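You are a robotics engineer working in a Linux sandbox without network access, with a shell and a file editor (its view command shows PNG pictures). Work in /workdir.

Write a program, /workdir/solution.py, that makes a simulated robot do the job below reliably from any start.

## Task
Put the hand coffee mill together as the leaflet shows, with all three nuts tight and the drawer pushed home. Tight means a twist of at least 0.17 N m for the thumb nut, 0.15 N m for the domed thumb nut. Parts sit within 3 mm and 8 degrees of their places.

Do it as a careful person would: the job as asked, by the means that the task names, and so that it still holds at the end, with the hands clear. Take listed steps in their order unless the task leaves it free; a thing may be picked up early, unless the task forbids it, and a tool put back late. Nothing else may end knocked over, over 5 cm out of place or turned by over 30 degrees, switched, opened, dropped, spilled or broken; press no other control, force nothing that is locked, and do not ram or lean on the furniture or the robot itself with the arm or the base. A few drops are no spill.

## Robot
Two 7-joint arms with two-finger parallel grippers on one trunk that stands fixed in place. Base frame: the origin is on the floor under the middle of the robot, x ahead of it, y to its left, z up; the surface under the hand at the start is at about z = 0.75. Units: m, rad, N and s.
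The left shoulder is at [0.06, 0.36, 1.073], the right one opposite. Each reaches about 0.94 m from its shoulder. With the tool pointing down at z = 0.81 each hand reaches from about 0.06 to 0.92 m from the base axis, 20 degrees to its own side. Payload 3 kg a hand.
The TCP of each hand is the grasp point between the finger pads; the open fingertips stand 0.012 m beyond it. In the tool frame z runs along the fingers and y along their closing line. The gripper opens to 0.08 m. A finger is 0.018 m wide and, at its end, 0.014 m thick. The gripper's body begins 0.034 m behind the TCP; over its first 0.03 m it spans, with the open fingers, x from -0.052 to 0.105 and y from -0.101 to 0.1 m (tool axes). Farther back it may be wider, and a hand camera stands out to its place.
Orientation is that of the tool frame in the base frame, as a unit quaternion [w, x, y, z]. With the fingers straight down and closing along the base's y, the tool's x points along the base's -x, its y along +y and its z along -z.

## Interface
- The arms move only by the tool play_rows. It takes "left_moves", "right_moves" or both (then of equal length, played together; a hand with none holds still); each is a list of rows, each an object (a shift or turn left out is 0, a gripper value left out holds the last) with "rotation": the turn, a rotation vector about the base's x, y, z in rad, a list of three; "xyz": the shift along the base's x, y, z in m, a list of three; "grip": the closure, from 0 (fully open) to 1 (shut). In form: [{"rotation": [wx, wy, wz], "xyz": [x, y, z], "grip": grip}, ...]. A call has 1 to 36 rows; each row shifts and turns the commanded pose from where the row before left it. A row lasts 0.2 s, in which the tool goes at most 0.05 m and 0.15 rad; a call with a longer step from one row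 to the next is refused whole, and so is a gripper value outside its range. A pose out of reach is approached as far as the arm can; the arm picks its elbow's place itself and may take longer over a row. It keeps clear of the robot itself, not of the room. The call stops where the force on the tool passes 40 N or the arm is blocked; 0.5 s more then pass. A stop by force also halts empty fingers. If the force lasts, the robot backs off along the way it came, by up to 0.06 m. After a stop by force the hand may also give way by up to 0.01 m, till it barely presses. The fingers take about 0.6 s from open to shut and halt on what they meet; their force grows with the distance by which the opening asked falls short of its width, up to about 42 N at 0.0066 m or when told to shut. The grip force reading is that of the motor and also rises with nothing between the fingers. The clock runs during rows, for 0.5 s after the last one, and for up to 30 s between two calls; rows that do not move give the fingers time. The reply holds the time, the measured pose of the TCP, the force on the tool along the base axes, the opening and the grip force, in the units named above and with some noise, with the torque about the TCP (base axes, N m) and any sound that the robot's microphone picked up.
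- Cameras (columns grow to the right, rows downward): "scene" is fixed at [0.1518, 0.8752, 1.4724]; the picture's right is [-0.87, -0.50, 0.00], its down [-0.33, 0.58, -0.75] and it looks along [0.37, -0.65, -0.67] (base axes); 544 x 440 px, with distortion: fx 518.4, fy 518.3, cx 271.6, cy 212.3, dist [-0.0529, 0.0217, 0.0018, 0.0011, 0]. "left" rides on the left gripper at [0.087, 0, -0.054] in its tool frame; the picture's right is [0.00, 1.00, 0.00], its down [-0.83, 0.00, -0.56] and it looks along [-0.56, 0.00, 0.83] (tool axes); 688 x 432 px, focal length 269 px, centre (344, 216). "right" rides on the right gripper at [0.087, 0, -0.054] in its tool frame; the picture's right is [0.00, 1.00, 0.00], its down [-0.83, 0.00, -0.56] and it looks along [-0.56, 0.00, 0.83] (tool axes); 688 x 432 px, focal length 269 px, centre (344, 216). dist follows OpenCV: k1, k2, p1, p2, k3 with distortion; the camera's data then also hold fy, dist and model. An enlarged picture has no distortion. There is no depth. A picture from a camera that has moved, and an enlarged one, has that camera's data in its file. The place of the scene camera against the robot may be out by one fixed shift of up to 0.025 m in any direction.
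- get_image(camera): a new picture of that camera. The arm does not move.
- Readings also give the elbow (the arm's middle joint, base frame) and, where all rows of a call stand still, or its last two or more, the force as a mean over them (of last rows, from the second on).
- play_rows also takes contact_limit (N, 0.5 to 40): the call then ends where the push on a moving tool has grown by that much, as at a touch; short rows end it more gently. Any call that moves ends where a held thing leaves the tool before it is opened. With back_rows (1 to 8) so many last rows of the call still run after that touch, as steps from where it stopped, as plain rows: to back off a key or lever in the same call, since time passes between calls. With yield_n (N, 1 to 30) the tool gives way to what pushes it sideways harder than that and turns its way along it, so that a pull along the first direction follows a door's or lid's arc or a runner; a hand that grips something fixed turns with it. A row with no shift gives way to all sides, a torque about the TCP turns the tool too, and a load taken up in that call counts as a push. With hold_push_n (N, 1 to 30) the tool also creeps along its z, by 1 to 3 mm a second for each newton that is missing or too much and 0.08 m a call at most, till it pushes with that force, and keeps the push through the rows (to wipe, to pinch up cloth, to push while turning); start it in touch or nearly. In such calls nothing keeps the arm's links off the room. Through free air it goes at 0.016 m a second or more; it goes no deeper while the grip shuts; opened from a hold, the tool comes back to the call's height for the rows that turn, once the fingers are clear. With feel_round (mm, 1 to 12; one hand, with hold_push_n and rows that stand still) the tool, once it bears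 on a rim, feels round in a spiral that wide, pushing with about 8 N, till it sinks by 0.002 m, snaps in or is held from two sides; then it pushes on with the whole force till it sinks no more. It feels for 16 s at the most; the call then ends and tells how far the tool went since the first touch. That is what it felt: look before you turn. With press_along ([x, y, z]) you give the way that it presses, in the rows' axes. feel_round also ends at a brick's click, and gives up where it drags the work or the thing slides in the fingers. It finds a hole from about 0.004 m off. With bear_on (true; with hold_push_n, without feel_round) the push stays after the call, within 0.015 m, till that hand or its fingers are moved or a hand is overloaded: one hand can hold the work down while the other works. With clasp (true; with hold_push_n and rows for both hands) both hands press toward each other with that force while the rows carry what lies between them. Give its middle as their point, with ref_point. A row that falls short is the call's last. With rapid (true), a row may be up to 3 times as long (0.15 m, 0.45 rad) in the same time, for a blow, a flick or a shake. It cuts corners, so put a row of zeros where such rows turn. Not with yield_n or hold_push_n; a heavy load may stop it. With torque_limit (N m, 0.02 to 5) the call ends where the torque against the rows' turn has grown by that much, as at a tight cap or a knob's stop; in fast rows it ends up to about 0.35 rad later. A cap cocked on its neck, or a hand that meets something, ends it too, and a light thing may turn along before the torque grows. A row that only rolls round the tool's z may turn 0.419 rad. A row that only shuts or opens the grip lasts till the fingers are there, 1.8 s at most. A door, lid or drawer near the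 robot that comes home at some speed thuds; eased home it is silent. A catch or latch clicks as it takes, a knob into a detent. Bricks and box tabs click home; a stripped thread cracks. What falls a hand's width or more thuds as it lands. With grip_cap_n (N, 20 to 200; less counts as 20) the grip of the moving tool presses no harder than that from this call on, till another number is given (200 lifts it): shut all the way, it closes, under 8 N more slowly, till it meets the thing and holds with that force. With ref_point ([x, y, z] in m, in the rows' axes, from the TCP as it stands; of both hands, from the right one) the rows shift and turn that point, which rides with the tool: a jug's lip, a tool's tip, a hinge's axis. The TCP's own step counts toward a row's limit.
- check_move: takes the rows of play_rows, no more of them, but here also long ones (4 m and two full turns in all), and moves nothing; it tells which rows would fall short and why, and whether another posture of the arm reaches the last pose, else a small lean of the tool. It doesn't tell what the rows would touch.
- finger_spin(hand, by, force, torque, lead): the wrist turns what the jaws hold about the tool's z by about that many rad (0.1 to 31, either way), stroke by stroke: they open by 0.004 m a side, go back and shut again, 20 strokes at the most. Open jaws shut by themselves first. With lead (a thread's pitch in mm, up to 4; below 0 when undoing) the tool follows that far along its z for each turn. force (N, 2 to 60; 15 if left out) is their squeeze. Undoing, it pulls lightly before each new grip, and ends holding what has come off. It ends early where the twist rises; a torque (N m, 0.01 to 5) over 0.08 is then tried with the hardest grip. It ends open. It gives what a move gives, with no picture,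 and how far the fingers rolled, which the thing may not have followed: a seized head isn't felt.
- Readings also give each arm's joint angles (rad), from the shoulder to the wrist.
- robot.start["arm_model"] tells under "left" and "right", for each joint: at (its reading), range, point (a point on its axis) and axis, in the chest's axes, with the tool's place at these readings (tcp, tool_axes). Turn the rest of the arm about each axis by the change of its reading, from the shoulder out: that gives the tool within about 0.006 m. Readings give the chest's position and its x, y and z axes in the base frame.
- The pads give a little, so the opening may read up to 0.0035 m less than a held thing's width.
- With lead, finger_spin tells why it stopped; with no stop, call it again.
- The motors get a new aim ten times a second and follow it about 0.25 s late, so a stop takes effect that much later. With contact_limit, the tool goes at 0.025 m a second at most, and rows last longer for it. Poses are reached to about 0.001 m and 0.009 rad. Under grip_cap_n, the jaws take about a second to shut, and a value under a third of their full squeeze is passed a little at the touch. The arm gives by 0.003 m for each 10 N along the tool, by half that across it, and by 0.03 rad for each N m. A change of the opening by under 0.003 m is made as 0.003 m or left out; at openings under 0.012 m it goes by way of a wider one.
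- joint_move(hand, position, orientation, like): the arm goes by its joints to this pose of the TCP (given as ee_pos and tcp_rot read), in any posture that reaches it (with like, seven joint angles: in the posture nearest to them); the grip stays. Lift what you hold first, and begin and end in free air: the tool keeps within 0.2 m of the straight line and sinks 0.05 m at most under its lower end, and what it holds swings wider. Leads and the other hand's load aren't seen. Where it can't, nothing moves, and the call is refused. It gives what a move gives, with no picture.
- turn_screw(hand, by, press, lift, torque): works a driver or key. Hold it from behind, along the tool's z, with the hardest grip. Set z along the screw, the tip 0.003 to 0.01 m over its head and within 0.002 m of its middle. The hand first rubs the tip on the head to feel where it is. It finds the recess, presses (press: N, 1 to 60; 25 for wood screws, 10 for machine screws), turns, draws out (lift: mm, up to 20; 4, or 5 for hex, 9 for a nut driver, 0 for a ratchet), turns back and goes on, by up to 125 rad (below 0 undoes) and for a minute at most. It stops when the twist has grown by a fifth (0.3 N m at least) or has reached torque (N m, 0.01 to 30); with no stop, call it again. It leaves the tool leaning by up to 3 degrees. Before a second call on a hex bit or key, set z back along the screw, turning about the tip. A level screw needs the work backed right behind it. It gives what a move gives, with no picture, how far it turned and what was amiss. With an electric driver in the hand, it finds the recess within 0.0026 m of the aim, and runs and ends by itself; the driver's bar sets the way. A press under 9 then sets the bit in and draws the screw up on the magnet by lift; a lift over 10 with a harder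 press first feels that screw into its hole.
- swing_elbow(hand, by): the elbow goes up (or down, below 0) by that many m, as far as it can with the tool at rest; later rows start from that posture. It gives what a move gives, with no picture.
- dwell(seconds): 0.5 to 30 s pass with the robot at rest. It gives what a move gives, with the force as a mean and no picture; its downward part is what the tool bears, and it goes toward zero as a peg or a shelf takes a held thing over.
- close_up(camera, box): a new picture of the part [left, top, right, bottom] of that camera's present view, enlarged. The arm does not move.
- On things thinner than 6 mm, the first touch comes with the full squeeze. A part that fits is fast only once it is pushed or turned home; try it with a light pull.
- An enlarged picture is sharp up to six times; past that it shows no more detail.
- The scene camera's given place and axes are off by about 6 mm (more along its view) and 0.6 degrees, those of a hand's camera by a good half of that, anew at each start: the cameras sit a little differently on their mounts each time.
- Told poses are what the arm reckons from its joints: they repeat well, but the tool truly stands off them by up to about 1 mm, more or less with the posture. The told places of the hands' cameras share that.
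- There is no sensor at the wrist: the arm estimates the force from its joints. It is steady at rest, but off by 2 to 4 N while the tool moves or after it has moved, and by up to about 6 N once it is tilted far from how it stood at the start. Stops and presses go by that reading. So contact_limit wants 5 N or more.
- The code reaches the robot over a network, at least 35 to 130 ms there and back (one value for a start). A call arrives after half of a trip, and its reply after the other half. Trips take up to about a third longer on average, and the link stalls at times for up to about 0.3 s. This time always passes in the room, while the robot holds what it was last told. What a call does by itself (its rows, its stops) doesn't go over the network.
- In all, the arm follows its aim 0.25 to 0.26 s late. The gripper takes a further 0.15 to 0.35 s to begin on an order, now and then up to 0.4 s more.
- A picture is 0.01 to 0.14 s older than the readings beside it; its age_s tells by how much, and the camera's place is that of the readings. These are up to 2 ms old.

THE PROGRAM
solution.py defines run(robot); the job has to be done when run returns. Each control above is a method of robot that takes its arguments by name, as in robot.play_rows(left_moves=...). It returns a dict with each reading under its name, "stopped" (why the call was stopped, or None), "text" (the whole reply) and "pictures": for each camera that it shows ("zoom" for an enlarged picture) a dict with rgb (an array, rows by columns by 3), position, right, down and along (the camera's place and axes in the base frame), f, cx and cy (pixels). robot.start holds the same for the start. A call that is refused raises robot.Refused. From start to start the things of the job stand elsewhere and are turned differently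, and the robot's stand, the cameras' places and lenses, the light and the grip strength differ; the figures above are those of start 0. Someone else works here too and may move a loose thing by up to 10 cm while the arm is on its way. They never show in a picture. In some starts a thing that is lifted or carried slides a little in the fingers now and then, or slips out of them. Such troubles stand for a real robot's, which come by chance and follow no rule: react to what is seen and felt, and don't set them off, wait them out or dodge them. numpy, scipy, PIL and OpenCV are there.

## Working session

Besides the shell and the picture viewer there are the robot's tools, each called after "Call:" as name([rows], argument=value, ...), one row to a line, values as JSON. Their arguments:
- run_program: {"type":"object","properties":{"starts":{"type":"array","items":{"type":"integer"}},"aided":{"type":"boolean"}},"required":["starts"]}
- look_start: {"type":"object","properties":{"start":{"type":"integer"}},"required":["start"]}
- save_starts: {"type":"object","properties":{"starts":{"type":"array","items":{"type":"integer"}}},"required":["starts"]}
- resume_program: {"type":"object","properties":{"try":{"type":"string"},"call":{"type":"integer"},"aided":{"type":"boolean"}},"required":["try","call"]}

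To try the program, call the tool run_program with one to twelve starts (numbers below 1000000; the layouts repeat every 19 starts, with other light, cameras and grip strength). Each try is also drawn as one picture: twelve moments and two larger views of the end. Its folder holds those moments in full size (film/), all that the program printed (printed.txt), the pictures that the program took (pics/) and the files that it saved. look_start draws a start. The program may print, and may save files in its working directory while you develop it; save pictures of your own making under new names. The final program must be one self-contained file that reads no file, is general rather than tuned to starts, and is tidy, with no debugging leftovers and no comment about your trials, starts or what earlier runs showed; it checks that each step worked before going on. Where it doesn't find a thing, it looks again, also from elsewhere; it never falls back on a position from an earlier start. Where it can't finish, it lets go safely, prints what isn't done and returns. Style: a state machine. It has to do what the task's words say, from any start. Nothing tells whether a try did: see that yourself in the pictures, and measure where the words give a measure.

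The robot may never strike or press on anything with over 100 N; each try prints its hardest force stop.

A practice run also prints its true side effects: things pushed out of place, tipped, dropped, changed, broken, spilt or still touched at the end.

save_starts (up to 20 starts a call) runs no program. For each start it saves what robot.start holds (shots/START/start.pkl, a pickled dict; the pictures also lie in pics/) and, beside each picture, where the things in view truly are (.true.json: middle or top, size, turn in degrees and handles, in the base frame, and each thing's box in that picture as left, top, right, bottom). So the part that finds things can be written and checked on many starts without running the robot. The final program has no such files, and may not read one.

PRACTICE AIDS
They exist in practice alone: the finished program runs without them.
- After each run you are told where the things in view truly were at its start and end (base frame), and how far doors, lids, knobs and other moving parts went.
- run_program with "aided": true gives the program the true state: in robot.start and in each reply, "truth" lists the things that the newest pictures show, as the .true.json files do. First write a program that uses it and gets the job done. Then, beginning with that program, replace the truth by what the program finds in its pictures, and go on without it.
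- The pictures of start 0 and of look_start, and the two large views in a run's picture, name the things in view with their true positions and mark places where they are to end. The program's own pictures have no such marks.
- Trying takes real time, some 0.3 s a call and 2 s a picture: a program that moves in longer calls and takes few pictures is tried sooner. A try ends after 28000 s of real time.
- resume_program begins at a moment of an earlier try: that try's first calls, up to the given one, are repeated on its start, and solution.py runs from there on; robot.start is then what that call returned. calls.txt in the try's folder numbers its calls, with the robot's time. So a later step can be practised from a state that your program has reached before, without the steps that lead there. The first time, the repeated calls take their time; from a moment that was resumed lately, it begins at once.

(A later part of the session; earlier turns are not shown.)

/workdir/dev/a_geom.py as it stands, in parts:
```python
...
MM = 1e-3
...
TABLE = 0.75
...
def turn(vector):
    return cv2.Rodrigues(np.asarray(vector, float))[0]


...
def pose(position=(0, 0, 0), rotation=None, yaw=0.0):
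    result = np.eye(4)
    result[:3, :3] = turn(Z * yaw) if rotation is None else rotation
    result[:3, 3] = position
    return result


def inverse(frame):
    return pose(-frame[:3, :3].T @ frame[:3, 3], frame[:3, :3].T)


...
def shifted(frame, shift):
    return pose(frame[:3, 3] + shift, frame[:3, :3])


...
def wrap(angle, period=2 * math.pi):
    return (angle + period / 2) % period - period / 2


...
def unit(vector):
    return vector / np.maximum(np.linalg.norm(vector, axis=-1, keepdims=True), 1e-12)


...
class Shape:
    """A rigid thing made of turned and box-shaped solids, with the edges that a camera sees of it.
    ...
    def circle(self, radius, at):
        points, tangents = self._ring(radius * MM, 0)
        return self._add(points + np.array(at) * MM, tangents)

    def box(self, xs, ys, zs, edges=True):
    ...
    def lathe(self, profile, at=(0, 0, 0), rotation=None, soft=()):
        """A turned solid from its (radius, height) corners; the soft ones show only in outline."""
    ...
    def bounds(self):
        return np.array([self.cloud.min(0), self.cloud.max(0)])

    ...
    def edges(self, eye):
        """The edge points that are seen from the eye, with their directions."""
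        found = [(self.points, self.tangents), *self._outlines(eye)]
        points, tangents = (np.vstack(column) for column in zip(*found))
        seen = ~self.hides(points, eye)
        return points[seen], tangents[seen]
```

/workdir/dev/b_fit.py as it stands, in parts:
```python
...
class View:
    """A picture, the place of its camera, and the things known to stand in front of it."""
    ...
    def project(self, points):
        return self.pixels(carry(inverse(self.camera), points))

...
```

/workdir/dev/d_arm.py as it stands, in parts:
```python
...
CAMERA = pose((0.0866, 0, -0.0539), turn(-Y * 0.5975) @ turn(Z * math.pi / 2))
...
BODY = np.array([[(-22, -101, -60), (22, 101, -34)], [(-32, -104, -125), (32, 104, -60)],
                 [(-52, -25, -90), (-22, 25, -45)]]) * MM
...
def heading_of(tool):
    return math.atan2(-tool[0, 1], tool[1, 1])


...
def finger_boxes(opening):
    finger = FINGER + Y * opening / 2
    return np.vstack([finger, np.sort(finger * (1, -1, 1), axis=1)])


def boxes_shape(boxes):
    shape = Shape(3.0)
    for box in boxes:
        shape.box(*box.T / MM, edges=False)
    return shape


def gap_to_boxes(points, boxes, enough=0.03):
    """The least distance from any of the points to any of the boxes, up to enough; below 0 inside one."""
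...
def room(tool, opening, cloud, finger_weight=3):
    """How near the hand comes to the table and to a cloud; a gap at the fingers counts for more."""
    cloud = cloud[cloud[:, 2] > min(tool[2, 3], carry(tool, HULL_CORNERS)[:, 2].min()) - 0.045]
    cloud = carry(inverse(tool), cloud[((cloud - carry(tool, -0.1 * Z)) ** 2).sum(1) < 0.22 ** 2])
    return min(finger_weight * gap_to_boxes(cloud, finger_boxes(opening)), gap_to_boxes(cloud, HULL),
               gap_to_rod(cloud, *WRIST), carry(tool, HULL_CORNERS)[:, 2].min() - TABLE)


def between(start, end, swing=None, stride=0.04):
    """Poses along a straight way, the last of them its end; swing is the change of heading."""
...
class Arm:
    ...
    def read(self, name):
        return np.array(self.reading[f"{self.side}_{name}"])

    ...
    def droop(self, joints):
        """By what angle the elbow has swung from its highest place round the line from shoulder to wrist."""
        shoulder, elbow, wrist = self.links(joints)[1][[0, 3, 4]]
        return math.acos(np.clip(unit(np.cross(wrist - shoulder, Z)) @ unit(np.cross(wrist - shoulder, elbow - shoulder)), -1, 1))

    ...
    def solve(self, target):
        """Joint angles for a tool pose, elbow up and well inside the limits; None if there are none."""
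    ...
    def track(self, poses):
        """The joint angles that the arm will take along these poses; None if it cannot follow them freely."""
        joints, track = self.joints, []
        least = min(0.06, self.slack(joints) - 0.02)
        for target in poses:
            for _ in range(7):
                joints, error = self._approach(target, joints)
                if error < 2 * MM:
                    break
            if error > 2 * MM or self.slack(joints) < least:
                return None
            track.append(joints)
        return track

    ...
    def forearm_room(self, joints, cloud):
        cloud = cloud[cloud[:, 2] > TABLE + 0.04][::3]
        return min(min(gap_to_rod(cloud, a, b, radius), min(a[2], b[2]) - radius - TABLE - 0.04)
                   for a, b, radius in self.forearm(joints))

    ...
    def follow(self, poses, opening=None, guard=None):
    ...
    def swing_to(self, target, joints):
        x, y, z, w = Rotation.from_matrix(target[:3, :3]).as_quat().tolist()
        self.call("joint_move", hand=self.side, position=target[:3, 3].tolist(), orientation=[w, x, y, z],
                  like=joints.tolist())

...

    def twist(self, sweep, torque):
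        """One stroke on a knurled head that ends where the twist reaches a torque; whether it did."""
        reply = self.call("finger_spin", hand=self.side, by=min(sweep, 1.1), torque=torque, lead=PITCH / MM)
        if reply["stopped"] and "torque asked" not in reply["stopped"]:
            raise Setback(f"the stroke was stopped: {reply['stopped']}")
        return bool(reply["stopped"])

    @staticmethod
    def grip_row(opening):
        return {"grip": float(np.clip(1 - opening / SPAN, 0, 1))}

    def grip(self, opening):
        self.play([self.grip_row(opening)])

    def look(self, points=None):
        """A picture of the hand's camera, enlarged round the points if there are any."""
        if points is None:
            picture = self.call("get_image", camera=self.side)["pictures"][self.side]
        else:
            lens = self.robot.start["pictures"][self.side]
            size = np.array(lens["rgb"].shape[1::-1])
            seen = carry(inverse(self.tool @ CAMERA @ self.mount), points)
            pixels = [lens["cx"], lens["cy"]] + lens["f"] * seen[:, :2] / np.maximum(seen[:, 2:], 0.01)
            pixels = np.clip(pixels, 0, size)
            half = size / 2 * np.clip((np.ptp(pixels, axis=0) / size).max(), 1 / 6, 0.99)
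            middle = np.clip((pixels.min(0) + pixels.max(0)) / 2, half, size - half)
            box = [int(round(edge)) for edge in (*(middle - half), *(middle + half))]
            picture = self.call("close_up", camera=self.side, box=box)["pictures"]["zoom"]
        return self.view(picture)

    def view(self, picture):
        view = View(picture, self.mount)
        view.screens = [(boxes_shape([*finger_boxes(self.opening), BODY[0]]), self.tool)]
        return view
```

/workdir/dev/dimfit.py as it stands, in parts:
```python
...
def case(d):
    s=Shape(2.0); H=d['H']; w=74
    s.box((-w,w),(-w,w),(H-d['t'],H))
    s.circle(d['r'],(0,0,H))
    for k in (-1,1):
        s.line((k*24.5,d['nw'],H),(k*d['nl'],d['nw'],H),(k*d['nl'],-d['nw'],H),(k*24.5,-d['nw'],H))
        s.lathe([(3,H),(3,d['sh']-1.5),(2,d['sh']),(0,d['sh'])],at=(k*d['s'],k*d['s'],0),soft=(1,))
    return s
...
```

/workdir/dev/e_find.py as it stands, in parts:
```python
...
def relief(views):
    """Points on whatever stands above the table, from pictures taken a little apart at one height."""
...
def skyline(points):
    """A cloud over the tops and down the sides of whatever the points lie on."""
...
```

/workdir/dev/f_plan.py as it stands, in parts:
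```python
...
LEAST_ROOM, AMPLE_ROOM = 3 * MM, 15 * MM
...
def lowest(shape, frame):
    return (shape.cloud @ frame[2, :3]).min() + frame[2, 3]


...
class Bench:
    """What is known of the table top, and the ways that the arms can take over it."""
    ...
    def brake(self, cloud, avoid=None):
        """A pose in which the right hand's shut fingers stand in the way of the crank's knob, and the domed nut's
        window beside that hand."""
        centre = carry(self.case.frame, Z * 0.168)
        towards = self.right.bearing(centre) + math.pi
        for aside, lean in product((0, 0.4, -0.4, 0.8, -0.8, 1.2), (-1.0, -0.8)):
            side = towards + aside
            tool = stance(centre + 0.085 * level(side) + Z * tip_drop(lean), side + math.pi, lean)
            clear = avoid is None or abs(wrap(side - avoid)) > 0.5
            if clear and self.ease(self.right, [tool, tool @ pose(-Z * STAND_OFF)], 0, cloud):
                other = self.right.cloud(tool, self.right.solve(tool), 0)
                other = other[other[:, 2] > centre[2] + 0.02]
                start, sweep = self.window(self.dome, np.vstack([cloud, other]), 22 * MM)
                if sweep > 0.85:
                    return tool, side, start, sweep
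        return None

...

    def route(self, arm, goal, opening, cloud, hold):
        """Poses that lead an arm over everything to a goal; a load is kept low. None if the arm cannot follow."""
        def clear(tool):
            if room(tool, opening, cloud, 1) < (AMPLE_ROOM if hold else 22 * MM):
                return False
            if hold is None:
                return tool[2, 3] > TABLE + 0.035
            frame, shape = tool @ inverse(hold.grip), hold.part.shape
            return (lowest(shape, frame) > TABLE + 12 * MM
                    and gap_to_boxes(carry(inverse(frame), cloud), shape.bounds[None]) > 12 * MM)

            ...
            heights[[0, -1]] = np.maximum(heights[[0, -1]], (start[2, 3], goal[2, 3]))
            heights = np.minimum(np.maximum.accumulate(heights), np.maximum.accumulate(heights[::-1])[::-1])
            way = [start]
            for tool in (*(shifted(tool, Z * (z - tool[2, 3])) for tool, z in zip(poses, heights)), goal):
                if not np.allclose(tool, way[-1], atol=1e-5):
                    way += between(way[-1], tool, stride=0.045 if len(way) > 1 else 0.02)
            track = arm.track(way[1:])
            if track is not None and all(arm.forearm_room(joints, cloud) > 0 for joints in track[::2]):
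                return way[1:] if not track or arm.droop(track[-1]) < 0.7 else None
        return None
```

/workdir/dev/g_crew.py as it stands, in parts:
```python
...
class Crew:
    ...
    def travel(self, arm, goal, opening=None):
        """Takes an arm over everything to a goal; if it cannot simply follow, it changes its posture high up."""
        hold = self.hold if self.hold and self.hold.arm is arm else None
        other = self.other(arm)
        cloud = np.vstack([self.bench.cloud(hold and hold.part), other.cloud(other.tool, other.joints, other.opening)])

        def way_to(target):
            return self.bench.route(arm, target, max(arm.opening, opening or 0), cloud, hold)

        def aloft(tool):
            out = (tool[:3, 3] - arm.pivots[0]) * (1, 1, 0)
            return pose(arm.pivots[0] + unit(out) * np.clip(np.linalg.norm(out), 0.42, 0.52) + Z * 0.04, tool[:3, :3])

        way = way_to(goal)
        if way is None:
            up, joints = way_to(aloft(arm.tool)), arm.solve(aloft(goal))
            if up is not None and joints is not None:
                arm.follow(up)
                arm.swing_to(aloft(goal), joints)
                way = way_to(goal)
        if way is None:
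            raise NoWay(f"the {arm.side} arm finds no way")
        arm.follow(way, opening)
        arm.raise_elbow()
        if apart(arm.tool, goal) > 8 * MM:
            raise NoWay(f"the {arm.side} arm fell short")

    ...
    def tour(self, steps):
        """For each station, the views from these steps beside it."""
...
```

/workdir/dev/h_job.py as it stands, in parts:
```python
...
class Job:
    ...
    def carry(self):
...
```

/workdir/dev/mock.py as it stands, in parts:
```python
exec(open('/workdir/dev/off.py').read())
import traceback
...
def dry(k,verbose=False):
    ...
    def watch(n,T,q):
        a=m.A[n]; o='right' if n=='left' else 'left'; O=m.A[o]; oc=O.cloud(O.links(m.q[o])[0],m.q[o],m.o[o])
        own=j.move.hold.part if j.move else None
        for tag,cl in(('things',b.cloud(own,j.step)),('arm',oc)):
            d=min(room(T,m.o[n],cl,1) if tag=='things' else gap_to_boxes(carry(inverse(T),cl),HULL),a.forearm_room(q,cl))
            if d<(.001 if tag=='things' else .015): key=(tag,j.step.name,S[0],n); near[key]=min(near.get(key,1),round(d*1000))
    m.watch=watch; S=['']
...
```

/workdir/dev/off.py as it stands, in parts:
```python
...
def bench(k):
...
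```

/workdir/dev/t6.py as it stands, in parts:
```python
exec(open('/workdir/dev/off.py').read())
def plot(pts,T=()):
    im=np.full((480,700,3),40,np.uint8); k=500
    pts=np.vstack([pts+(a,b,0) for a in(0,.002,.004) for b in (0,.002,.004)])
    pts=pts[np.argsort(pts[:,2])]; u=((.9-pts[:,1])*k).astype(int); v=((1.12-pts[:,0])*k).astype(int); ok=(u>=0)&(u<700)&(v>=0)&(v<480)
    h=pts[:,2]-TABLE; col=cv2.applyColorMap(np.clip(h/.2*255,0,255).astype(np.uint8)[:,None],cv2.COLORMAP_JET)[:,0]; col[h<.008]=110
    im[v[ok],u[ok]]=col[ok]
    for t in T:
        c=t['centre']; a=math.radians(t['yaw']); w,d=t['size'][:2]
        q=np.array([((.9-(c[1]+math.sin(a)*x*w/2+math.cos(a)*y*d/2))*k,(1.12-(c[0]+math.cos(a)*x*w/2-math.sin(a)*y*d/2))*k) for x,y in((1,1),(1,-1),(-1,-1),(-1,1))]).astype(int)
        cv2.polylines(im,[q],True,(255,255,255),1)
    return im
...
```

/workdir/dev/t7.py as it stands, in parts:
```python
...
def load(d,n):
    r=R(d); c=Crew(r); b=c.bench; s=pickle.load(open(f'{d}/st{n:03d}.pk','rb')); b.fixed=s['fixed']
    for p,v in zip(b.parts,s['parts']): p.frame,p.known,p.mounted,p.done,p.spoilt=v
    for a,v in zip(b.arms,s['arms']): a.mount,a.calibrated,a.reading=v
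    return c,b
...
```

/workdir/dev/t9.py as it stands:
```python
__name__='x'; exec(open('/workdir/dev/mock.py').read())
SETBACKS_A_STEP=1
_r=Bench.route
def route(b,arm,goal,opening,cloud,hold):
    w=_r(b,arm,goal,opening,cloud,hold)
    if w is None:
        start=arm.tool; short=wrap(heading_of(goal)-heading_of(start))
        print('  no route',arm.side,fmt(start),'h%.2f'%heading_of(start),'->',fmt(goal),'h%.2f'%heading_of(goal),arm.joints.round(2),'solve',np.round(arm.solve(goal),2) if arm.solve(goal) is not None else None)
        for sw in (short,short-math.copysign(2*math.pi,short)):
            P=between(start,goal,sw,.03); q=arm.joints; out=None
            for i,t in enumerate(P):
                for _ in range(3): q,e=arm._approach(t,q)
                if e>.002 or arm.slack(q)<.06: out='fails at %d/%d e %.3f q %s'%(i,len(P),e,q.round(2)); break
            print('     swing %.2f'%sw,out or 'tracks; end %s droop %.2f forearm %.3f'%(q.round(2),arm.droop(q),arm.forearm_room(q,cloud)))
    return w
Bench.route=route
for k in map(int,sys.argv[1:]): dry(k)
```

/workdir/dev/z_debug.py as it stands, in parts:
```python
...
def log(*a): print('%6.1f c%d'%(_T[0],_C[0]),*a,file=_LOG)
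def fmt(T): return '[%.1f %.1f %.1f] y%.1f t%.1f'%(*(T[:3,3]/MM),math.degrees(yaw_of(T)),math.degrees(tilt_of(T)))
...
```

```bash
cd /workdir; pkill -f t9.py; python3 - <<'E'
p='dev/f_plan.py'; s=open(p).read()
s=s.replace('''    def route(self, arm, goal, opening, cloud, hold):
        """Poses that lead an arm over everything to a goal; a load is kept low. None if the arm cannot follow."""
''','''    def route(self, arm, goal, opening, cloud, hold, any_posture):
        """Poses that lead an arm over everything to a goal; a load is kept low. None if the arm cannot follow."""
''')
s=s.replace('''                return way[1:] if not track or arm.droop(track[-1]) < 0.7 else None
''','''                end = track[-1] if track else arm.joints
                return way[1:] if any_posture or (arm.droop(end) < 0.7 and abs(end[2]) < 1.0) else None
''')
open(p,'w').write(s)
p='dev/g_crew.py'; s=open(p).read()
s=s.replace('''        def way_to(target):
            return self.bench.route(arm, target, max(arm.opening, opening or 0), cloud, hold)
''','''        def way_to(target, any_posture=True):
            return self.bench.route(arm, target, max(arm.opening, opening or 0), cloud, hold, any_posture)
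''')
s=s.replace('''        way = way_to(goal)
        if way is None:
            up, joints = way_to(aloft(arm.tool)), arm.solve(aloft(goal))
            if up is not None and joints is not None:
                arm.follow(up)
                arm.swing_to(aloft(goal), joints)
                way = way_to(goal)
''','''        way = way_to(goal, False)
        if way is None:
            up, joints = way_to(aloft(arm.tool)), arm.solve(aloft(goal))
            if up is not None and joints is not None:
                arm.follow(up)
                arm.swing_to(aloft(goal), joints)
            way = way_to(goal)
''')
open(p,'w').write(s)
p='dev/t9.py'; s=open(p).read()
s=s.replace("def route(b,arm,goal,opening,cloud,hold):\n    w=_r(b,arm,goal,opening,cloud,hold)\n    if w is None:","def route(b,arm,goal,opening,cloud,hold,anyp):\n    w=_r(b,arm,goal,opening,cloud,hold,anyp)\n    if w is None and anyp:")
s=s.replace("range(3): q,e","range(7): q,e").replace("for k in map(int,sys.argv[1:]): dry(k)","for k in map(int,sys.argv[1:]):\n    try: dry(k)\n    except AssertionError as e: print('ASSERT',k,e)")
open(p,'w').write(s)
E
(OMP_NUM_THREADS=1 python3 -u dev/t9.py 0 2 3 4 5 6 7 8 9 > mock1.txt 2>&1 &); OMP_NUM_THREADS=1 timeout 560 python3 -u dev/t9.py 10 11 12 13 14 15 16 17 18 1 > mock2.txt 2>&1; cat mock1.txt mock2.txt | cut -c1-230
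```

```text
The mill is put together.
== 0: 804 s, 168 calls, 123 pics, 1 jm, 4 se, cpu 24 {'views left': 4, ('things', 'domed nut', 'GRASP', 'left'): -11, ('things', 'domed nut', 'CARRY', 'left'): -11, ('arm', 'domed nut', 'TIGHTEN', 'left'): 1, 'views right': 4}
The mill is put together.
== 2: 851 s, 183 calls, 119 pics, 5 jm, 5 se, cpu 23 {'views left': 4, 'views right': 4}
   in TIGHTEN ['tighten'] [664.0 232.0 967.4] yaw 5.0 tilt 180.00 [ 0.3  0.3 -0.1  1.9  0.   0.9 -2.9]
domed nut: there is no room to stop the crank
Not done: domed nut, drawer.
== 3: 646 s, 151 calls, 103 pics, 1 jm, 2 se, cpu 26 {'views left': 4}
The mill is put together.
== 4: 811 s, 179 calls, 129 pics, 2 jm, 3 se, cpu 23 {'views left': 4, 'views right': 4}
   in TIGHTEN ['tighten'] [587.0 328.0 967.4] yaw 137.0 tilt 180.00 [-0.3  0.1  0.4  2.3 -0.   0.8 -0.7]
domed nut: there is no room to stop the crank
Not done: domed nut, drawer.
== 5: 524 s, 128 calls, 95 pics, 0 jm, 1 se, cpu 13 {'views left': 4}
The mill is put together.
== 6: 775 s, 169 calls, 117 pics, 1 jm, 3 se, cpu 21 {'views left': 4}
The mill is put together.
== 7: 855 s, 182 calls, 127 pics, 2 jm, 4 se, cpu 30 {'views left': 4, ('things', 'domed nut', 'GRASP', 'left'): -1, ('things', 'domed nut', 'CARRY', 'left'): -1, ('arm', 'domed nut', 'TIGHTEN', 'left'): 1, 'views right': 4}
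  no route left [461.0 18.0 805.8] yaw -169.0 tilt 162.81 h0.19 -> [455.7 22.5 1112.9] yaw -169.0 tilt 162.81 h0.19 [ 1.48  0.54 -0.65  2.39  0.27  0.18  0.85] solve [ 0.8  -0.2  -0.02  2.24 -0.31  0.95  1.13]
     swing 0.00 fails at 6/11 e 0.000 q [ 2.85  0.11 -2.1   2.38 -0.25  0.65  1.13]
     swing -6.28 fails at 35/47 e 0.000 q [-0.16  0.14  0.97  2.01 -0.31  1.31 -3.68]
  no route left [536.0 409.0 819.3] yaw 110.0 tilt 162.81 h-1.22 -> [536.0 409.0 1112.9] yaw 110.0 tilt 162.81 h-1.22 [ 2.71 -0.31 -2.84  2.47  0.58  0.38 -1.91] solve [-0.23 -0.26  0.03  2.27  0.34  1.11 -1.58]
     swing 0.00 fails at 0/10 e 0.000 q [ 2.72 -0.22 -2.85  2.48  0.56  0.45 -1.87]
     swing -6.28 fails at 0/47 e 0.000 q [ 2.7  -0.29 -2.85  2.45  0.52  0.44 -1.99]
  no route left [567.1 433.5 789.8] yaw 110.0 tilt 154.22 h-1.22 -> [567.1 433.5 1112.9] yaw 110.0 tilt 154.22 h-1.22 [ 2.58 -0.47 -2.79  2.31  0.74  0.44 -2.15] solve [-0.33 -0.15  0.04  2.17  0.5   1.14 -1.73]
     swing 0.00 fails at 1/11 e 0.000 q [ 2.59 -0.31 -2.81  2.35  0.7   0.56 -2.07]
     swing -6.28 fails at 0/47 e 0.000 q [ 2.59 -0.46 -2.81  2.29  0.65  0.52 -2.19]
  no route left [567.1 433.5 789.8] yaw 110.0 tilt 154.22 h-1.22 -> [350.0 550.0 1150.0] yaw 180.0 tilt 180.00 h-0.00 [ 2.58 -0.47 -2.79  2.31  0.74  0.44 -2.15] solve [-0.58 -0.68 -0.    2.5  -0.    1.32 -0.58]
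     swing 1.22 fails at 0/15 e 0.000 q [ 2.59 -0.37 -2.8   2.38  0.76  0.43 -2.08]
     swing -5.06 fails at 0/41 e 0.000 q [ 2.59 -0.45 -2.82  2.31  0.65  0.51 -2.19]
The mill is put together.
== 8: 811 s, 168 calls, 115 pics, 2 jm, 2 se, cpu 23 {'views left': 4, ('arm', 'domed nut', 'TIGHTEN', 'left'): 1}
The mill is put together.
== 9: 852 s, 179 calls, 121 pics, 2 jm, 6 se, cpu 26 {'views left': 4, 'views right': 4}
The mill is put together.
== 10: 896 s, 169 calls, 121 pics, 1 jm, 6 se, cpu 19 {'views left': 4, ('arm', 'domed nut', 'TIGHTEN', 'left'): 1, 'views right': 4}
The mill is put together.
== 11: 776 s, 161 calls, 121 pics, 3 jm, 3 se, cpu 14 {'views left': 4, 'views right': 4}
  no route right [567.8 64.5 806.4] yaw 160.0 tilt 151.35 h-0.35 -> [459.0 -26.5 1113.0] yaw 160.0 tilt 151.35 h-0.35 [ 0.76  0.68 -0.03  1.85 -0.9   0.55  1.86] solve [ 0.86 -0.21 -0.04  2.27 -0.58  0.96  1.48]
     swing 0.00 tracks; end [ 0.74 -0.21  0.07  2.27 -0.56  0.94  1.47] droop 0.02 forearm 0.322
     swing -6.28 fails at 2/47 e 0.000 q [ 0.8   0.67 -0.02  1.78 -0.7   0.81  2.06]
The mill is put together.
== 12: 813 s, 192 calls, 131 pics, 1 jm, 7 se, cpu 30 {'views left': 4, 'views right': 4}
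The mill is put together.
== 13: 940 s, 193 calls, 131 pics, 5 jm, 7 se, cpu 27 {'views left': 4, 'views right': 4}
The mill is put together.
== 14: 785 s, 173 calls, 123 pics, 2 jm, 2 se, cpu 32 {'views left': 4}
The mill is put together.
== 15: 813 s, 187 calls, 129 pics, 4 jm, 6 se, cpu 21 {'views left': 4, 'views right': 4}
The mill is put together.
== 16: 818 s, 178 calls, 127 pics, 1 jm, 5 se, cpu 26 {'views left': 4, ('arm', 'domed nut', 'TIGHTEN', 'left'): 1, 'views right': 4}
The mill is put together.
== 17: 838 s, 166 calls, 125 pics, 1 jm, 2 se, cpu 19 {'views left': 4, ('arm', 'domed nut', 'TIGHTEN', 'left'): 1, 'views right': 4}
The mill is put together.
== 18: 802 s, 190 calls, 125 pics, 2 jm, 6 se, cpu 25 {'views left': 4, 'views right': 4}
The mill is put together.
== 1: 724 s, 167 calls, 117 pics, 1 jm, 2 se, cpu 35 {'views left': 4}
```

```bash
cd /workdir; python3 - <<'E'
p='dev/f_plan.py'; s=open(p).read()
i=s.index("    def route(self")
s=s[:i]+'''    @staticmethod
    def path(start, goal, swing, opening, cloud, hold):
        """Poses that lead a hand over everything to a goal; a load is kept low."""
        def clear(tool):
            if room(tool, opening, cloud, 1) < (AMPLE_ROOM if hold else 22 * MM):
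                return False
            if hold is None:
                return tool[2, 3] > TABLE + 0.035
            frame, shape = tool @ inverse(hold.grip), hold.part.shape
            return (lowest(shape, frame) > TABLE + 12 * MM
                    and gap_to_boxes(carry(inverse(frame), cloud), shape.bounds[None]) > 12 * MM)

        poses = [start, *between(start, goal, swing, 0.03)]
        heights = [min(start[2, 3], goal[2, 3]) if hold else tool[2, 3] for tool in poses]
        for i, tool in enumerate(poses):
            while heights[i] < TABLE + 0.5 and not clear(shifted(tool, Z * (heights[i] - tool[2, 3]))):
                heights[i] += 0.008
        heights = np.array([max(heights[max(i - 1, 0):i + 2]) for i in range(len(poses))])
        heights[[0, -1]] = np.maximum(heights[[0, -1]], (start[2, 3], goal[2, 3]))
        heights = np.minimum(np.maximum.accumulate(heights), np.maximum.accumulate(heights[::-1])[::-1])
        way = [start]
        for tool in (*(shifted(tool, Z * (z - tool[2, 3])) for tool, z in zip(poses, heights)), goal):
            if not np.allclose(tool, way[-1], atol=1e-5):
                way += between(way[-1], tool, stride=0.045 if len(way) > 1 else 0.02)
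        return way[1:]

    def route(self, arm, goal, *load):
        """A path that the arm can follow in a good posture, turning either way round; None if there is none."""
        short = wrap(heading_of(goal) - heading_of(arm.tool))
        for swing in (short, short - math.copysign(2 * math.pi, short)):
            if arm.track(between(arm.tool, goal, swing)):
                way = self.path(arm.tool, goal, swing, *load)
                track = arm.track(way)
                if (track and arm.droop(track[-1]) < 0.7 and abs(track[-1][2]) < 1.1
                        and all(arm.forearm_room(joints, load[1]) > 0 for joints in track[::2])):
                    return way
        return None
'''
s=s.replace("def route(self, arm, goal, *load):","def route(self, arm, goal, opening, cloud, hold):").replace("swing, *load)","swing, opening, cloud, hold)").replace("load[1]","cloud")
s=s.replace("for aside, lean in product((0, 0.4, -0.4, 0.8, -0.8, 1.2), (-1.0, -0.8)):","for aside, lean in product((0, 0.3, -0.3, 0.6, -0.6, 0.9, -0.9, 1.2), (-1.0, -1.2, -0.8)):")
open(p,'w').write(s)
p='dev/d_arm.py'; s=open(p).read()
s=s.replace('''        joints, track = self.joints, []
''','''        joints = self.joints
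        track = [joints]
''')
open(p,'w').write(s)
p='dev/g_crew.py'; s=open(p).read()
i=s.index("        def way_to("); j=s.index("        if way is None:\n            raise NoWay")
s=s[:i]+'''        def aloft(tool):
            out = (tool[:3, 3] - arm.pivots[0]) * (1, 1, 0)
            return pose(arm.pivots[0] + unit(out) * np.clip(np.linalg.norm(out), 0.42, 0.55) + Z * 0.04, tool[:3, :3])

        width = max(arm.opening, opening or 0)
        way = self.bench.route(arm, goal, width, cloud, hold)
        joints = arm.solve(aloft(goal)) if way is None else None
        if joints is not None:
            arm.follow(self.bench.path(arm.tool, aloft(arm.tool), 0, width, cloud, hold))
            if arm.tool[2, 3] > TABLE + 0.33:
                arm.swing_to(aloft(goal), joints)
                way = self.bench.route(arm, goal, width, cloud, hold)
'''+s[j:]
open(p,'w').write(s)
p='dev/t9.py'; s=open(p).read()
s=s.replace("def route(b,arm,goal,opening,cloud,hold,anyp):\n    w=_r(b,arm,goal,opening,cloud,hold,anyp)\n    if w is None and anyp:","def route(b,arm,goal,opening,cloud,hold):\n    w=_r(b,arm,goal,opening,cloud,hold); anyp=L[0]; L[0]=w is None\n    if w is None and anyp:").replace("_r=Bench.route","_r=Bench.route; L=[0]")
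s+='''
'''
s=s.replace("Bench.route=route",'''Bench.route=route
_b=Bench.brake
def brake(b,cloud,avoid=None):
    r=_b(b,cloud,avoid)
    if avoid is not None:
        r0=_b(b,cloud); print('  brake avoid %.2f'%avoid,r and np.round(r[1:],2),r0 and np.round(r0[1:],2),fmt(b.case.frame))
    return r
Bench.brake=brake''')
open(p,'w').write(s)
p='dev/mock.py'; s=open(p).read()
s=s.replace("near.get(key,1)","near.get(key,99)")
s=s.replace("near[key]=min(","(verbose and print('NEAR',key,round(d*1000),fmt(T),round(a.forearm_room(q,cl)*1000))); near[key]=min(")
open(p,'w').write(s)
E
(OMP_NUM_THREADS=1 python3 -u dev/mock.py 0 2>&1 | grep -B3 NEAR | head -30 > mock1.txt  &); OMP_NUM_THREADS=1 timeout 560 python3 -u dev/t9.py 3 5 8 > mock2.txt 2>&1; cat mock1.txt mock2.txt | cut -c1-230
```

```text
  520 CHECK crank [-0.1  0.4  0.2  1.8  0.   1.2  0.4]
  520 PLAN crank [-0.1  0.4  0.2  1.8  0.   1.2  0.4]
  520 GRASP domed nut [-0.1  0.4  0.2  1.8  0.   1.2  0.4]
NEAR ('things', 'domed nut', 'GRASP', 'left') -4 [756.0 195.0 888.4] yaw -167.0 tilt 180.00 121
NEAR ('things', 'domed nut', 'GRASP', 'left') -11 [756.0 195.0 848.4] yaw -167.0 tilt 180.00 84
NEAR ('things', 'domed nut', 'GRASP', 'left') -11 [756.0 195.0 808.4] yaw -167.0 tilt 180.00 50
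NEAR ('things', 'domed nut', 'GRASP', 'left') -7 [756.0 195.0 794.9] yaw -167.0 tilt 180.00 39
NEAR ('things', 'domed nut', 'GRASP', 'left') -6 [756.0 195.0 781.4] yaw -167.0 tilt 180.00 30
NEAR ('things', 'domed nut', 'GRASP', 'left') -3 [756.0 195.0 776.9] yaw -167.0 tilt 180.00 27
NEAR ('things', 'domed nut', 'GRASP', 'left') 1 [756.0 195.0 773.4] yaw -167.0 tilt 180.00 25
NEAR ('things', 'domed nut', 'GRASP', 'left') -6 [756.0 195.0 783.4] yaw -167.0 tilt 180.00 31
  528 CARRY domed nut [ 0.1  0.9  0.2  1.5 -0.2  0.8  0.6]
NEAR ('things', 'domed nut', 'CARRY', 'left') -8 [756.0 195.0 802.8] yaw -167.0 tilt 180.00 46
NEAR ('things', 'domed nut', 'CARRY', 'left') -11 [756.0 195.0 822.3] yaw -167.0 tilt 180.00 61
NEAR ('things', 'domed nut', 'CARRY', 'left') -11 [756.0 195.0 841.7] yaw -167.0 tilt 180.00 78
NEAR ('things', 'domed nut', 'CARRY', 'left') -11 [756.0 195.0 861.1] yaw -167.0 tilt 180.00 96
NEAR ('things', 'domed nut', 'CARRY', 'left') -4 [756.0 195.0 880.5] yaw -167.0 tilt 180.00 114
NEAR ('things', 'domed nut', 'CARRY', 'left') 0 [756.0 195.0 900.0] yaw -167.0 tilt 180.00 132
  brake avoid -1.22 [ 4.52 -1.2   1.05] [ 4.52 -1.2   1.05] [664.0 232.0 750.0] yaw -70.0 tilt 0.00
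The mill is put together.
== 3: 878 s, 188 calls, 133 pics, 1 jm, 5 se, cpu 25 {'views left': 4, 'views right': 4}
  brake avoid -1.80 [ 3.76 -2.09  0.9 ] [ 4.06 -1.8   0.9 ] [587.0 328.0 750.0] yaw -178.0 tilt 0.00
The mill is put together.
== 5: 752 s, 156 calls, 111 pics, 1 jm, 2 se, cpu 14 {'views left': 4, ('arm', 'domed nut', 'TIGHTEN', 'left'): 14}
  brake avoid -0.96 [ 4.59 -1.2   1.05] [ 4.59 -1.2   1.05] [623.0 280.0 750.0] yaw -160.0 tilt 0.00
The mill is put together.
== 8: 795 s, 167 calls, 117 pics, 1 jm, 1 se, cpu 22 {'views left': 4}
```

```bash
cd /workdir; cat > dev/tv.py <<'E'
exec(open('/workdir/dev/off.py').read())
import re,glob
def tourviews(d,mount=None):
    G,T=pickle.load(open(d+'/tour.pk','rb'))
    if mount is None:
        l=[x for x in open(d+'/log.txt') if 'calib left' in x][1]; a=re.findall(r'\[([^\]]*)\]',l); mount=pose(np.array(a[0].split(),float)*MM,turn(np.array(a[1].split(),float)))
    def mk(e):
        t=e['told']; v=View(dict(rgb=cv2.imdecode(e['rgb'],1),f=e['f'],cx=e['centre'][0]+.5,cy=e['centre'][1]+.5,right=t[:3,0],down=t[:3,1],along=t[:3,2],position=t[:3,3]),mount)
        v.screens=[(boxes_shape([*finger_boxes(.08), BODY[0]]),v.told@inverse(CAMERA))]; return v
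    return [[mk(e) for e in g] for g in G],T,mount
def draw(v,items,k=3):
    im=cv2.resize(v.rgb[:,:,::-1],None,fx=k,fy=k,interpolation=cv2.INTER_CUBIC)
    for sh,f in items:
        p,_=sh.edges(carry(inverse(f),v.camera[:3,3]))
        for u in v.project(carry(f,p)): cv2.circle(im,tuple(((u+.5)*k).astype(int)),1,(0,0,255),-1)
    return im
E
cat > dev/t10.py <<'E'
exec(open('/workdir/dev/tv.py').read())
G,T,m=tourviews('runs/019_start39')
sh=Shape(4).box((-25,25),(-25,25),(0,100)).lathe([(14,100),(14,132),(10,132)])
B=[(sh,pose(t['centre'][:2]+[TABLE],yaw=math.radians(t['yaw']))) for t in T if 'syrup' in t['name']]
out=[]
for g in (G[1][0],G[2][0],G[3][0],G[4][0]):
    im=draw(g,B); c=((g.project(np.array([.68,-.17,.82]))+.5)*3).astype(int); im=cv2.copyMakeBorder(im,400,400,400,400,0); out.append(im[c[1]+100:c[1]+700,c[0]+100:c[0]+700])
cv2.imwrite('m1.png',np.vstack([np.hstack(out[:2]),np.hstack(out[2:])]))
E
python3 dev/t10.py
```

```text
(no output)
```

View /workdir/m1.png

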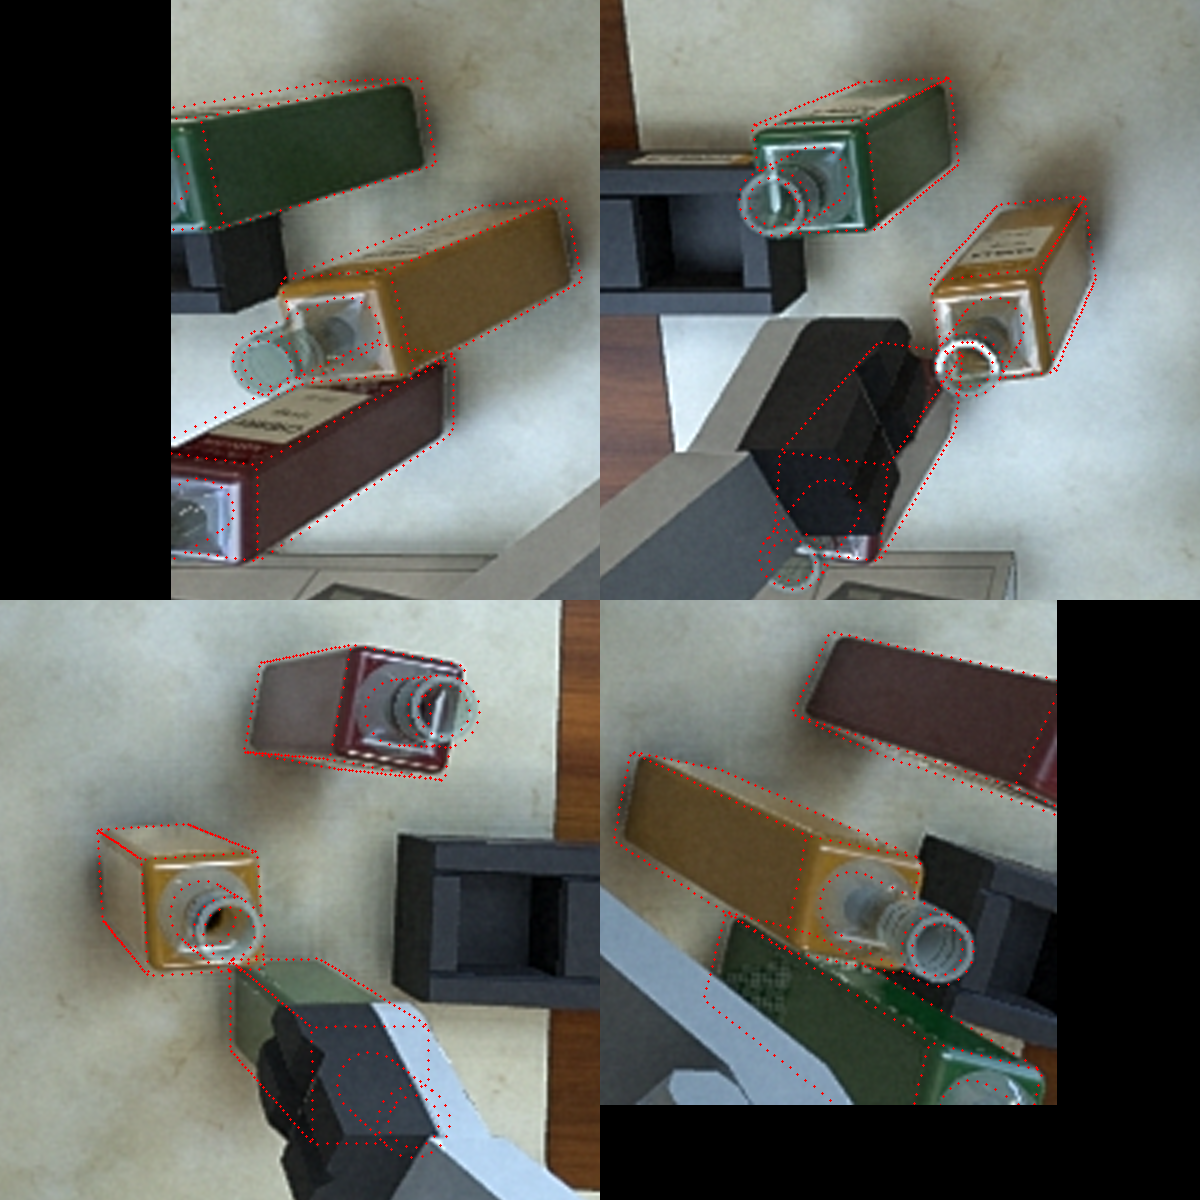

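```bash
cd /workdir; cat > dev/t11.py <<'E'
exec(open('/workdir/dev/tv.py').read())
src=open('/workdir/dev/t6.py').read(); exec(src[src.index('def plot'):src.index('ims=[]')])
ims=[]
for d in sys.argv[1:]:
    G,T,m=tourviews(d); t0=time.time(); P=np.vstack([relief(g) for g in G]); print(time.time()-t0,len(P)); ims.append(plot(skyline(P),T))
cv2.imwrite('m1.png',np.vstack([np.hstack(ims[i:i+2]) for i in range(0,len(ims),2)]))
E
OMP_NUM_THREADS=1 python3 dev/t11.py runs/019_start{39,40,41,42}
```

```text
3.9829459190368652 117213
3.7041208744049072 139469
4.0675036907196045 149992
3.7361559867858887 98428
```

View /workdir/m1.png

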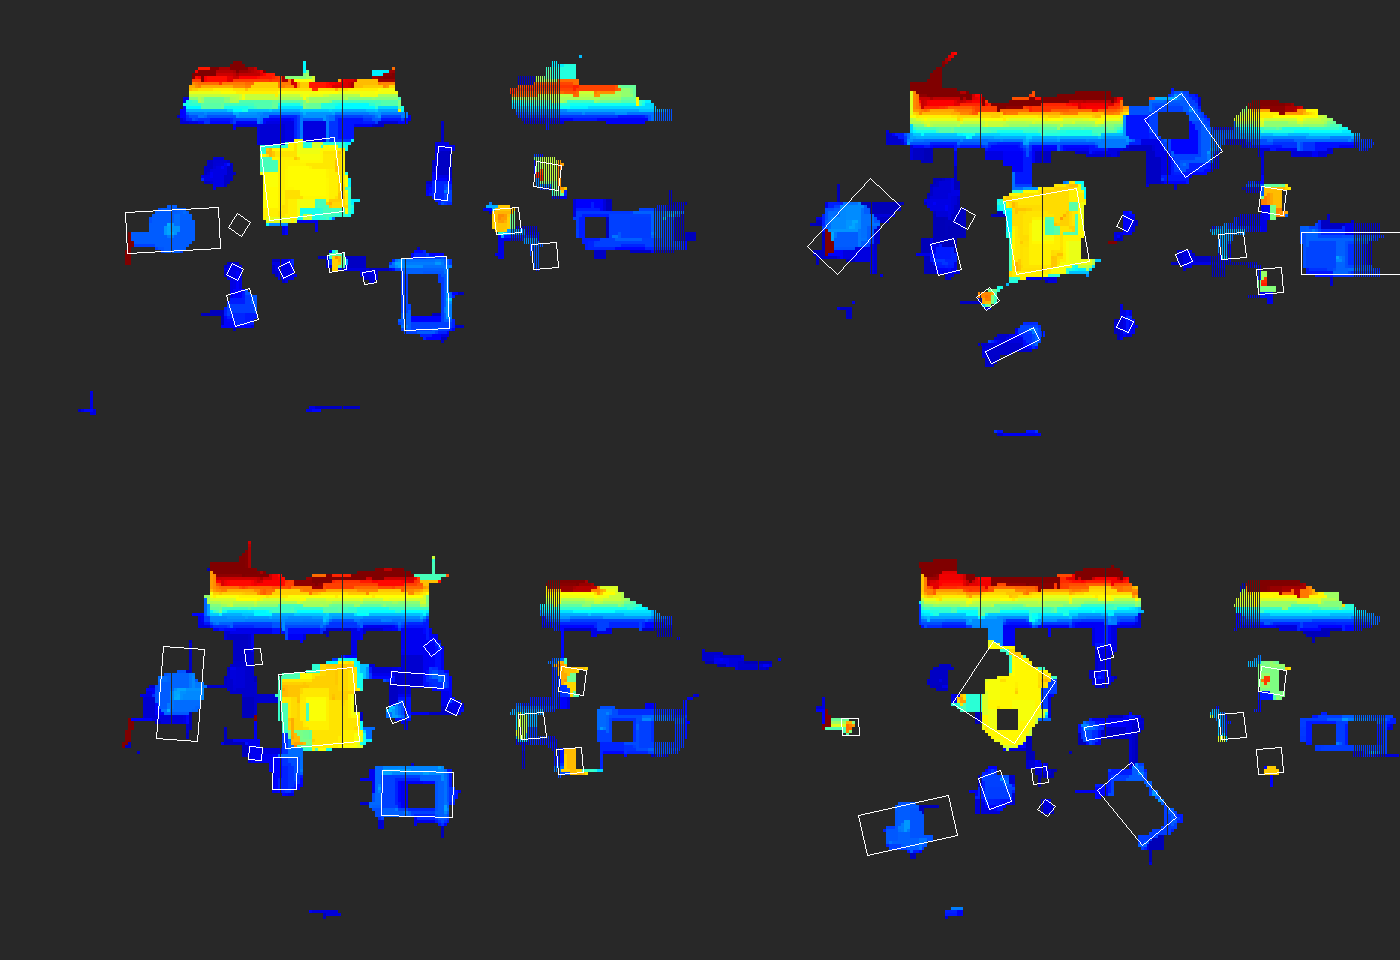

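```bash
cd /workdir; cat > dev/t12.py <<'E'
exec(open('/workdir/dev/tv.py').read())
ims=[]
for d in sys.argv[1:]:
    G,T,m=tourviews(d)
    for i,g in enumerate(G):
        P=relief(g); k=(P[:,2]>.9)&(P[:,0]<.75)&(P[:,1]>.55); print(d,i,k.sum(),P[k].mean(0).round(3) if k.any() else '')
        if k.sum()>20 and len(ims)<6:
            im=g[0].rgb[:,:,::-1].copy(); u=g[0].project(P[k]).round().astype(int).clip(0,[687,431]); im[u[:,1],u[:,0]]=(0,0,255); ims+=[im,g[1].rgb[:,:,::-1]]
cv2.imwrite('m1.png',np.vstack([np.hstack(ims[i:i+2]) for i in range(0,len(ims),2)]))
E
OMP_NUM_THREADS=1 python3 dev/t12.py runs/019_start{39,41}
```

```text
runs/019_start39 0 0 
runs/019_start39 1 0 
runs/019_start39 2 0 
runs/019_start39 3 0 
runs/019_start39 4 0 
runs/019_start39 5 334 [0.627 0.639 1.028]
runs/019_start41 0 0 
runs/019_start41 1 0 
runs/019_start41 2 0 
runs/019_start41 3 0 
runs/019_start41 4 0 
runs/019_start41 5 488 [0.622 0.64  1.022]
```

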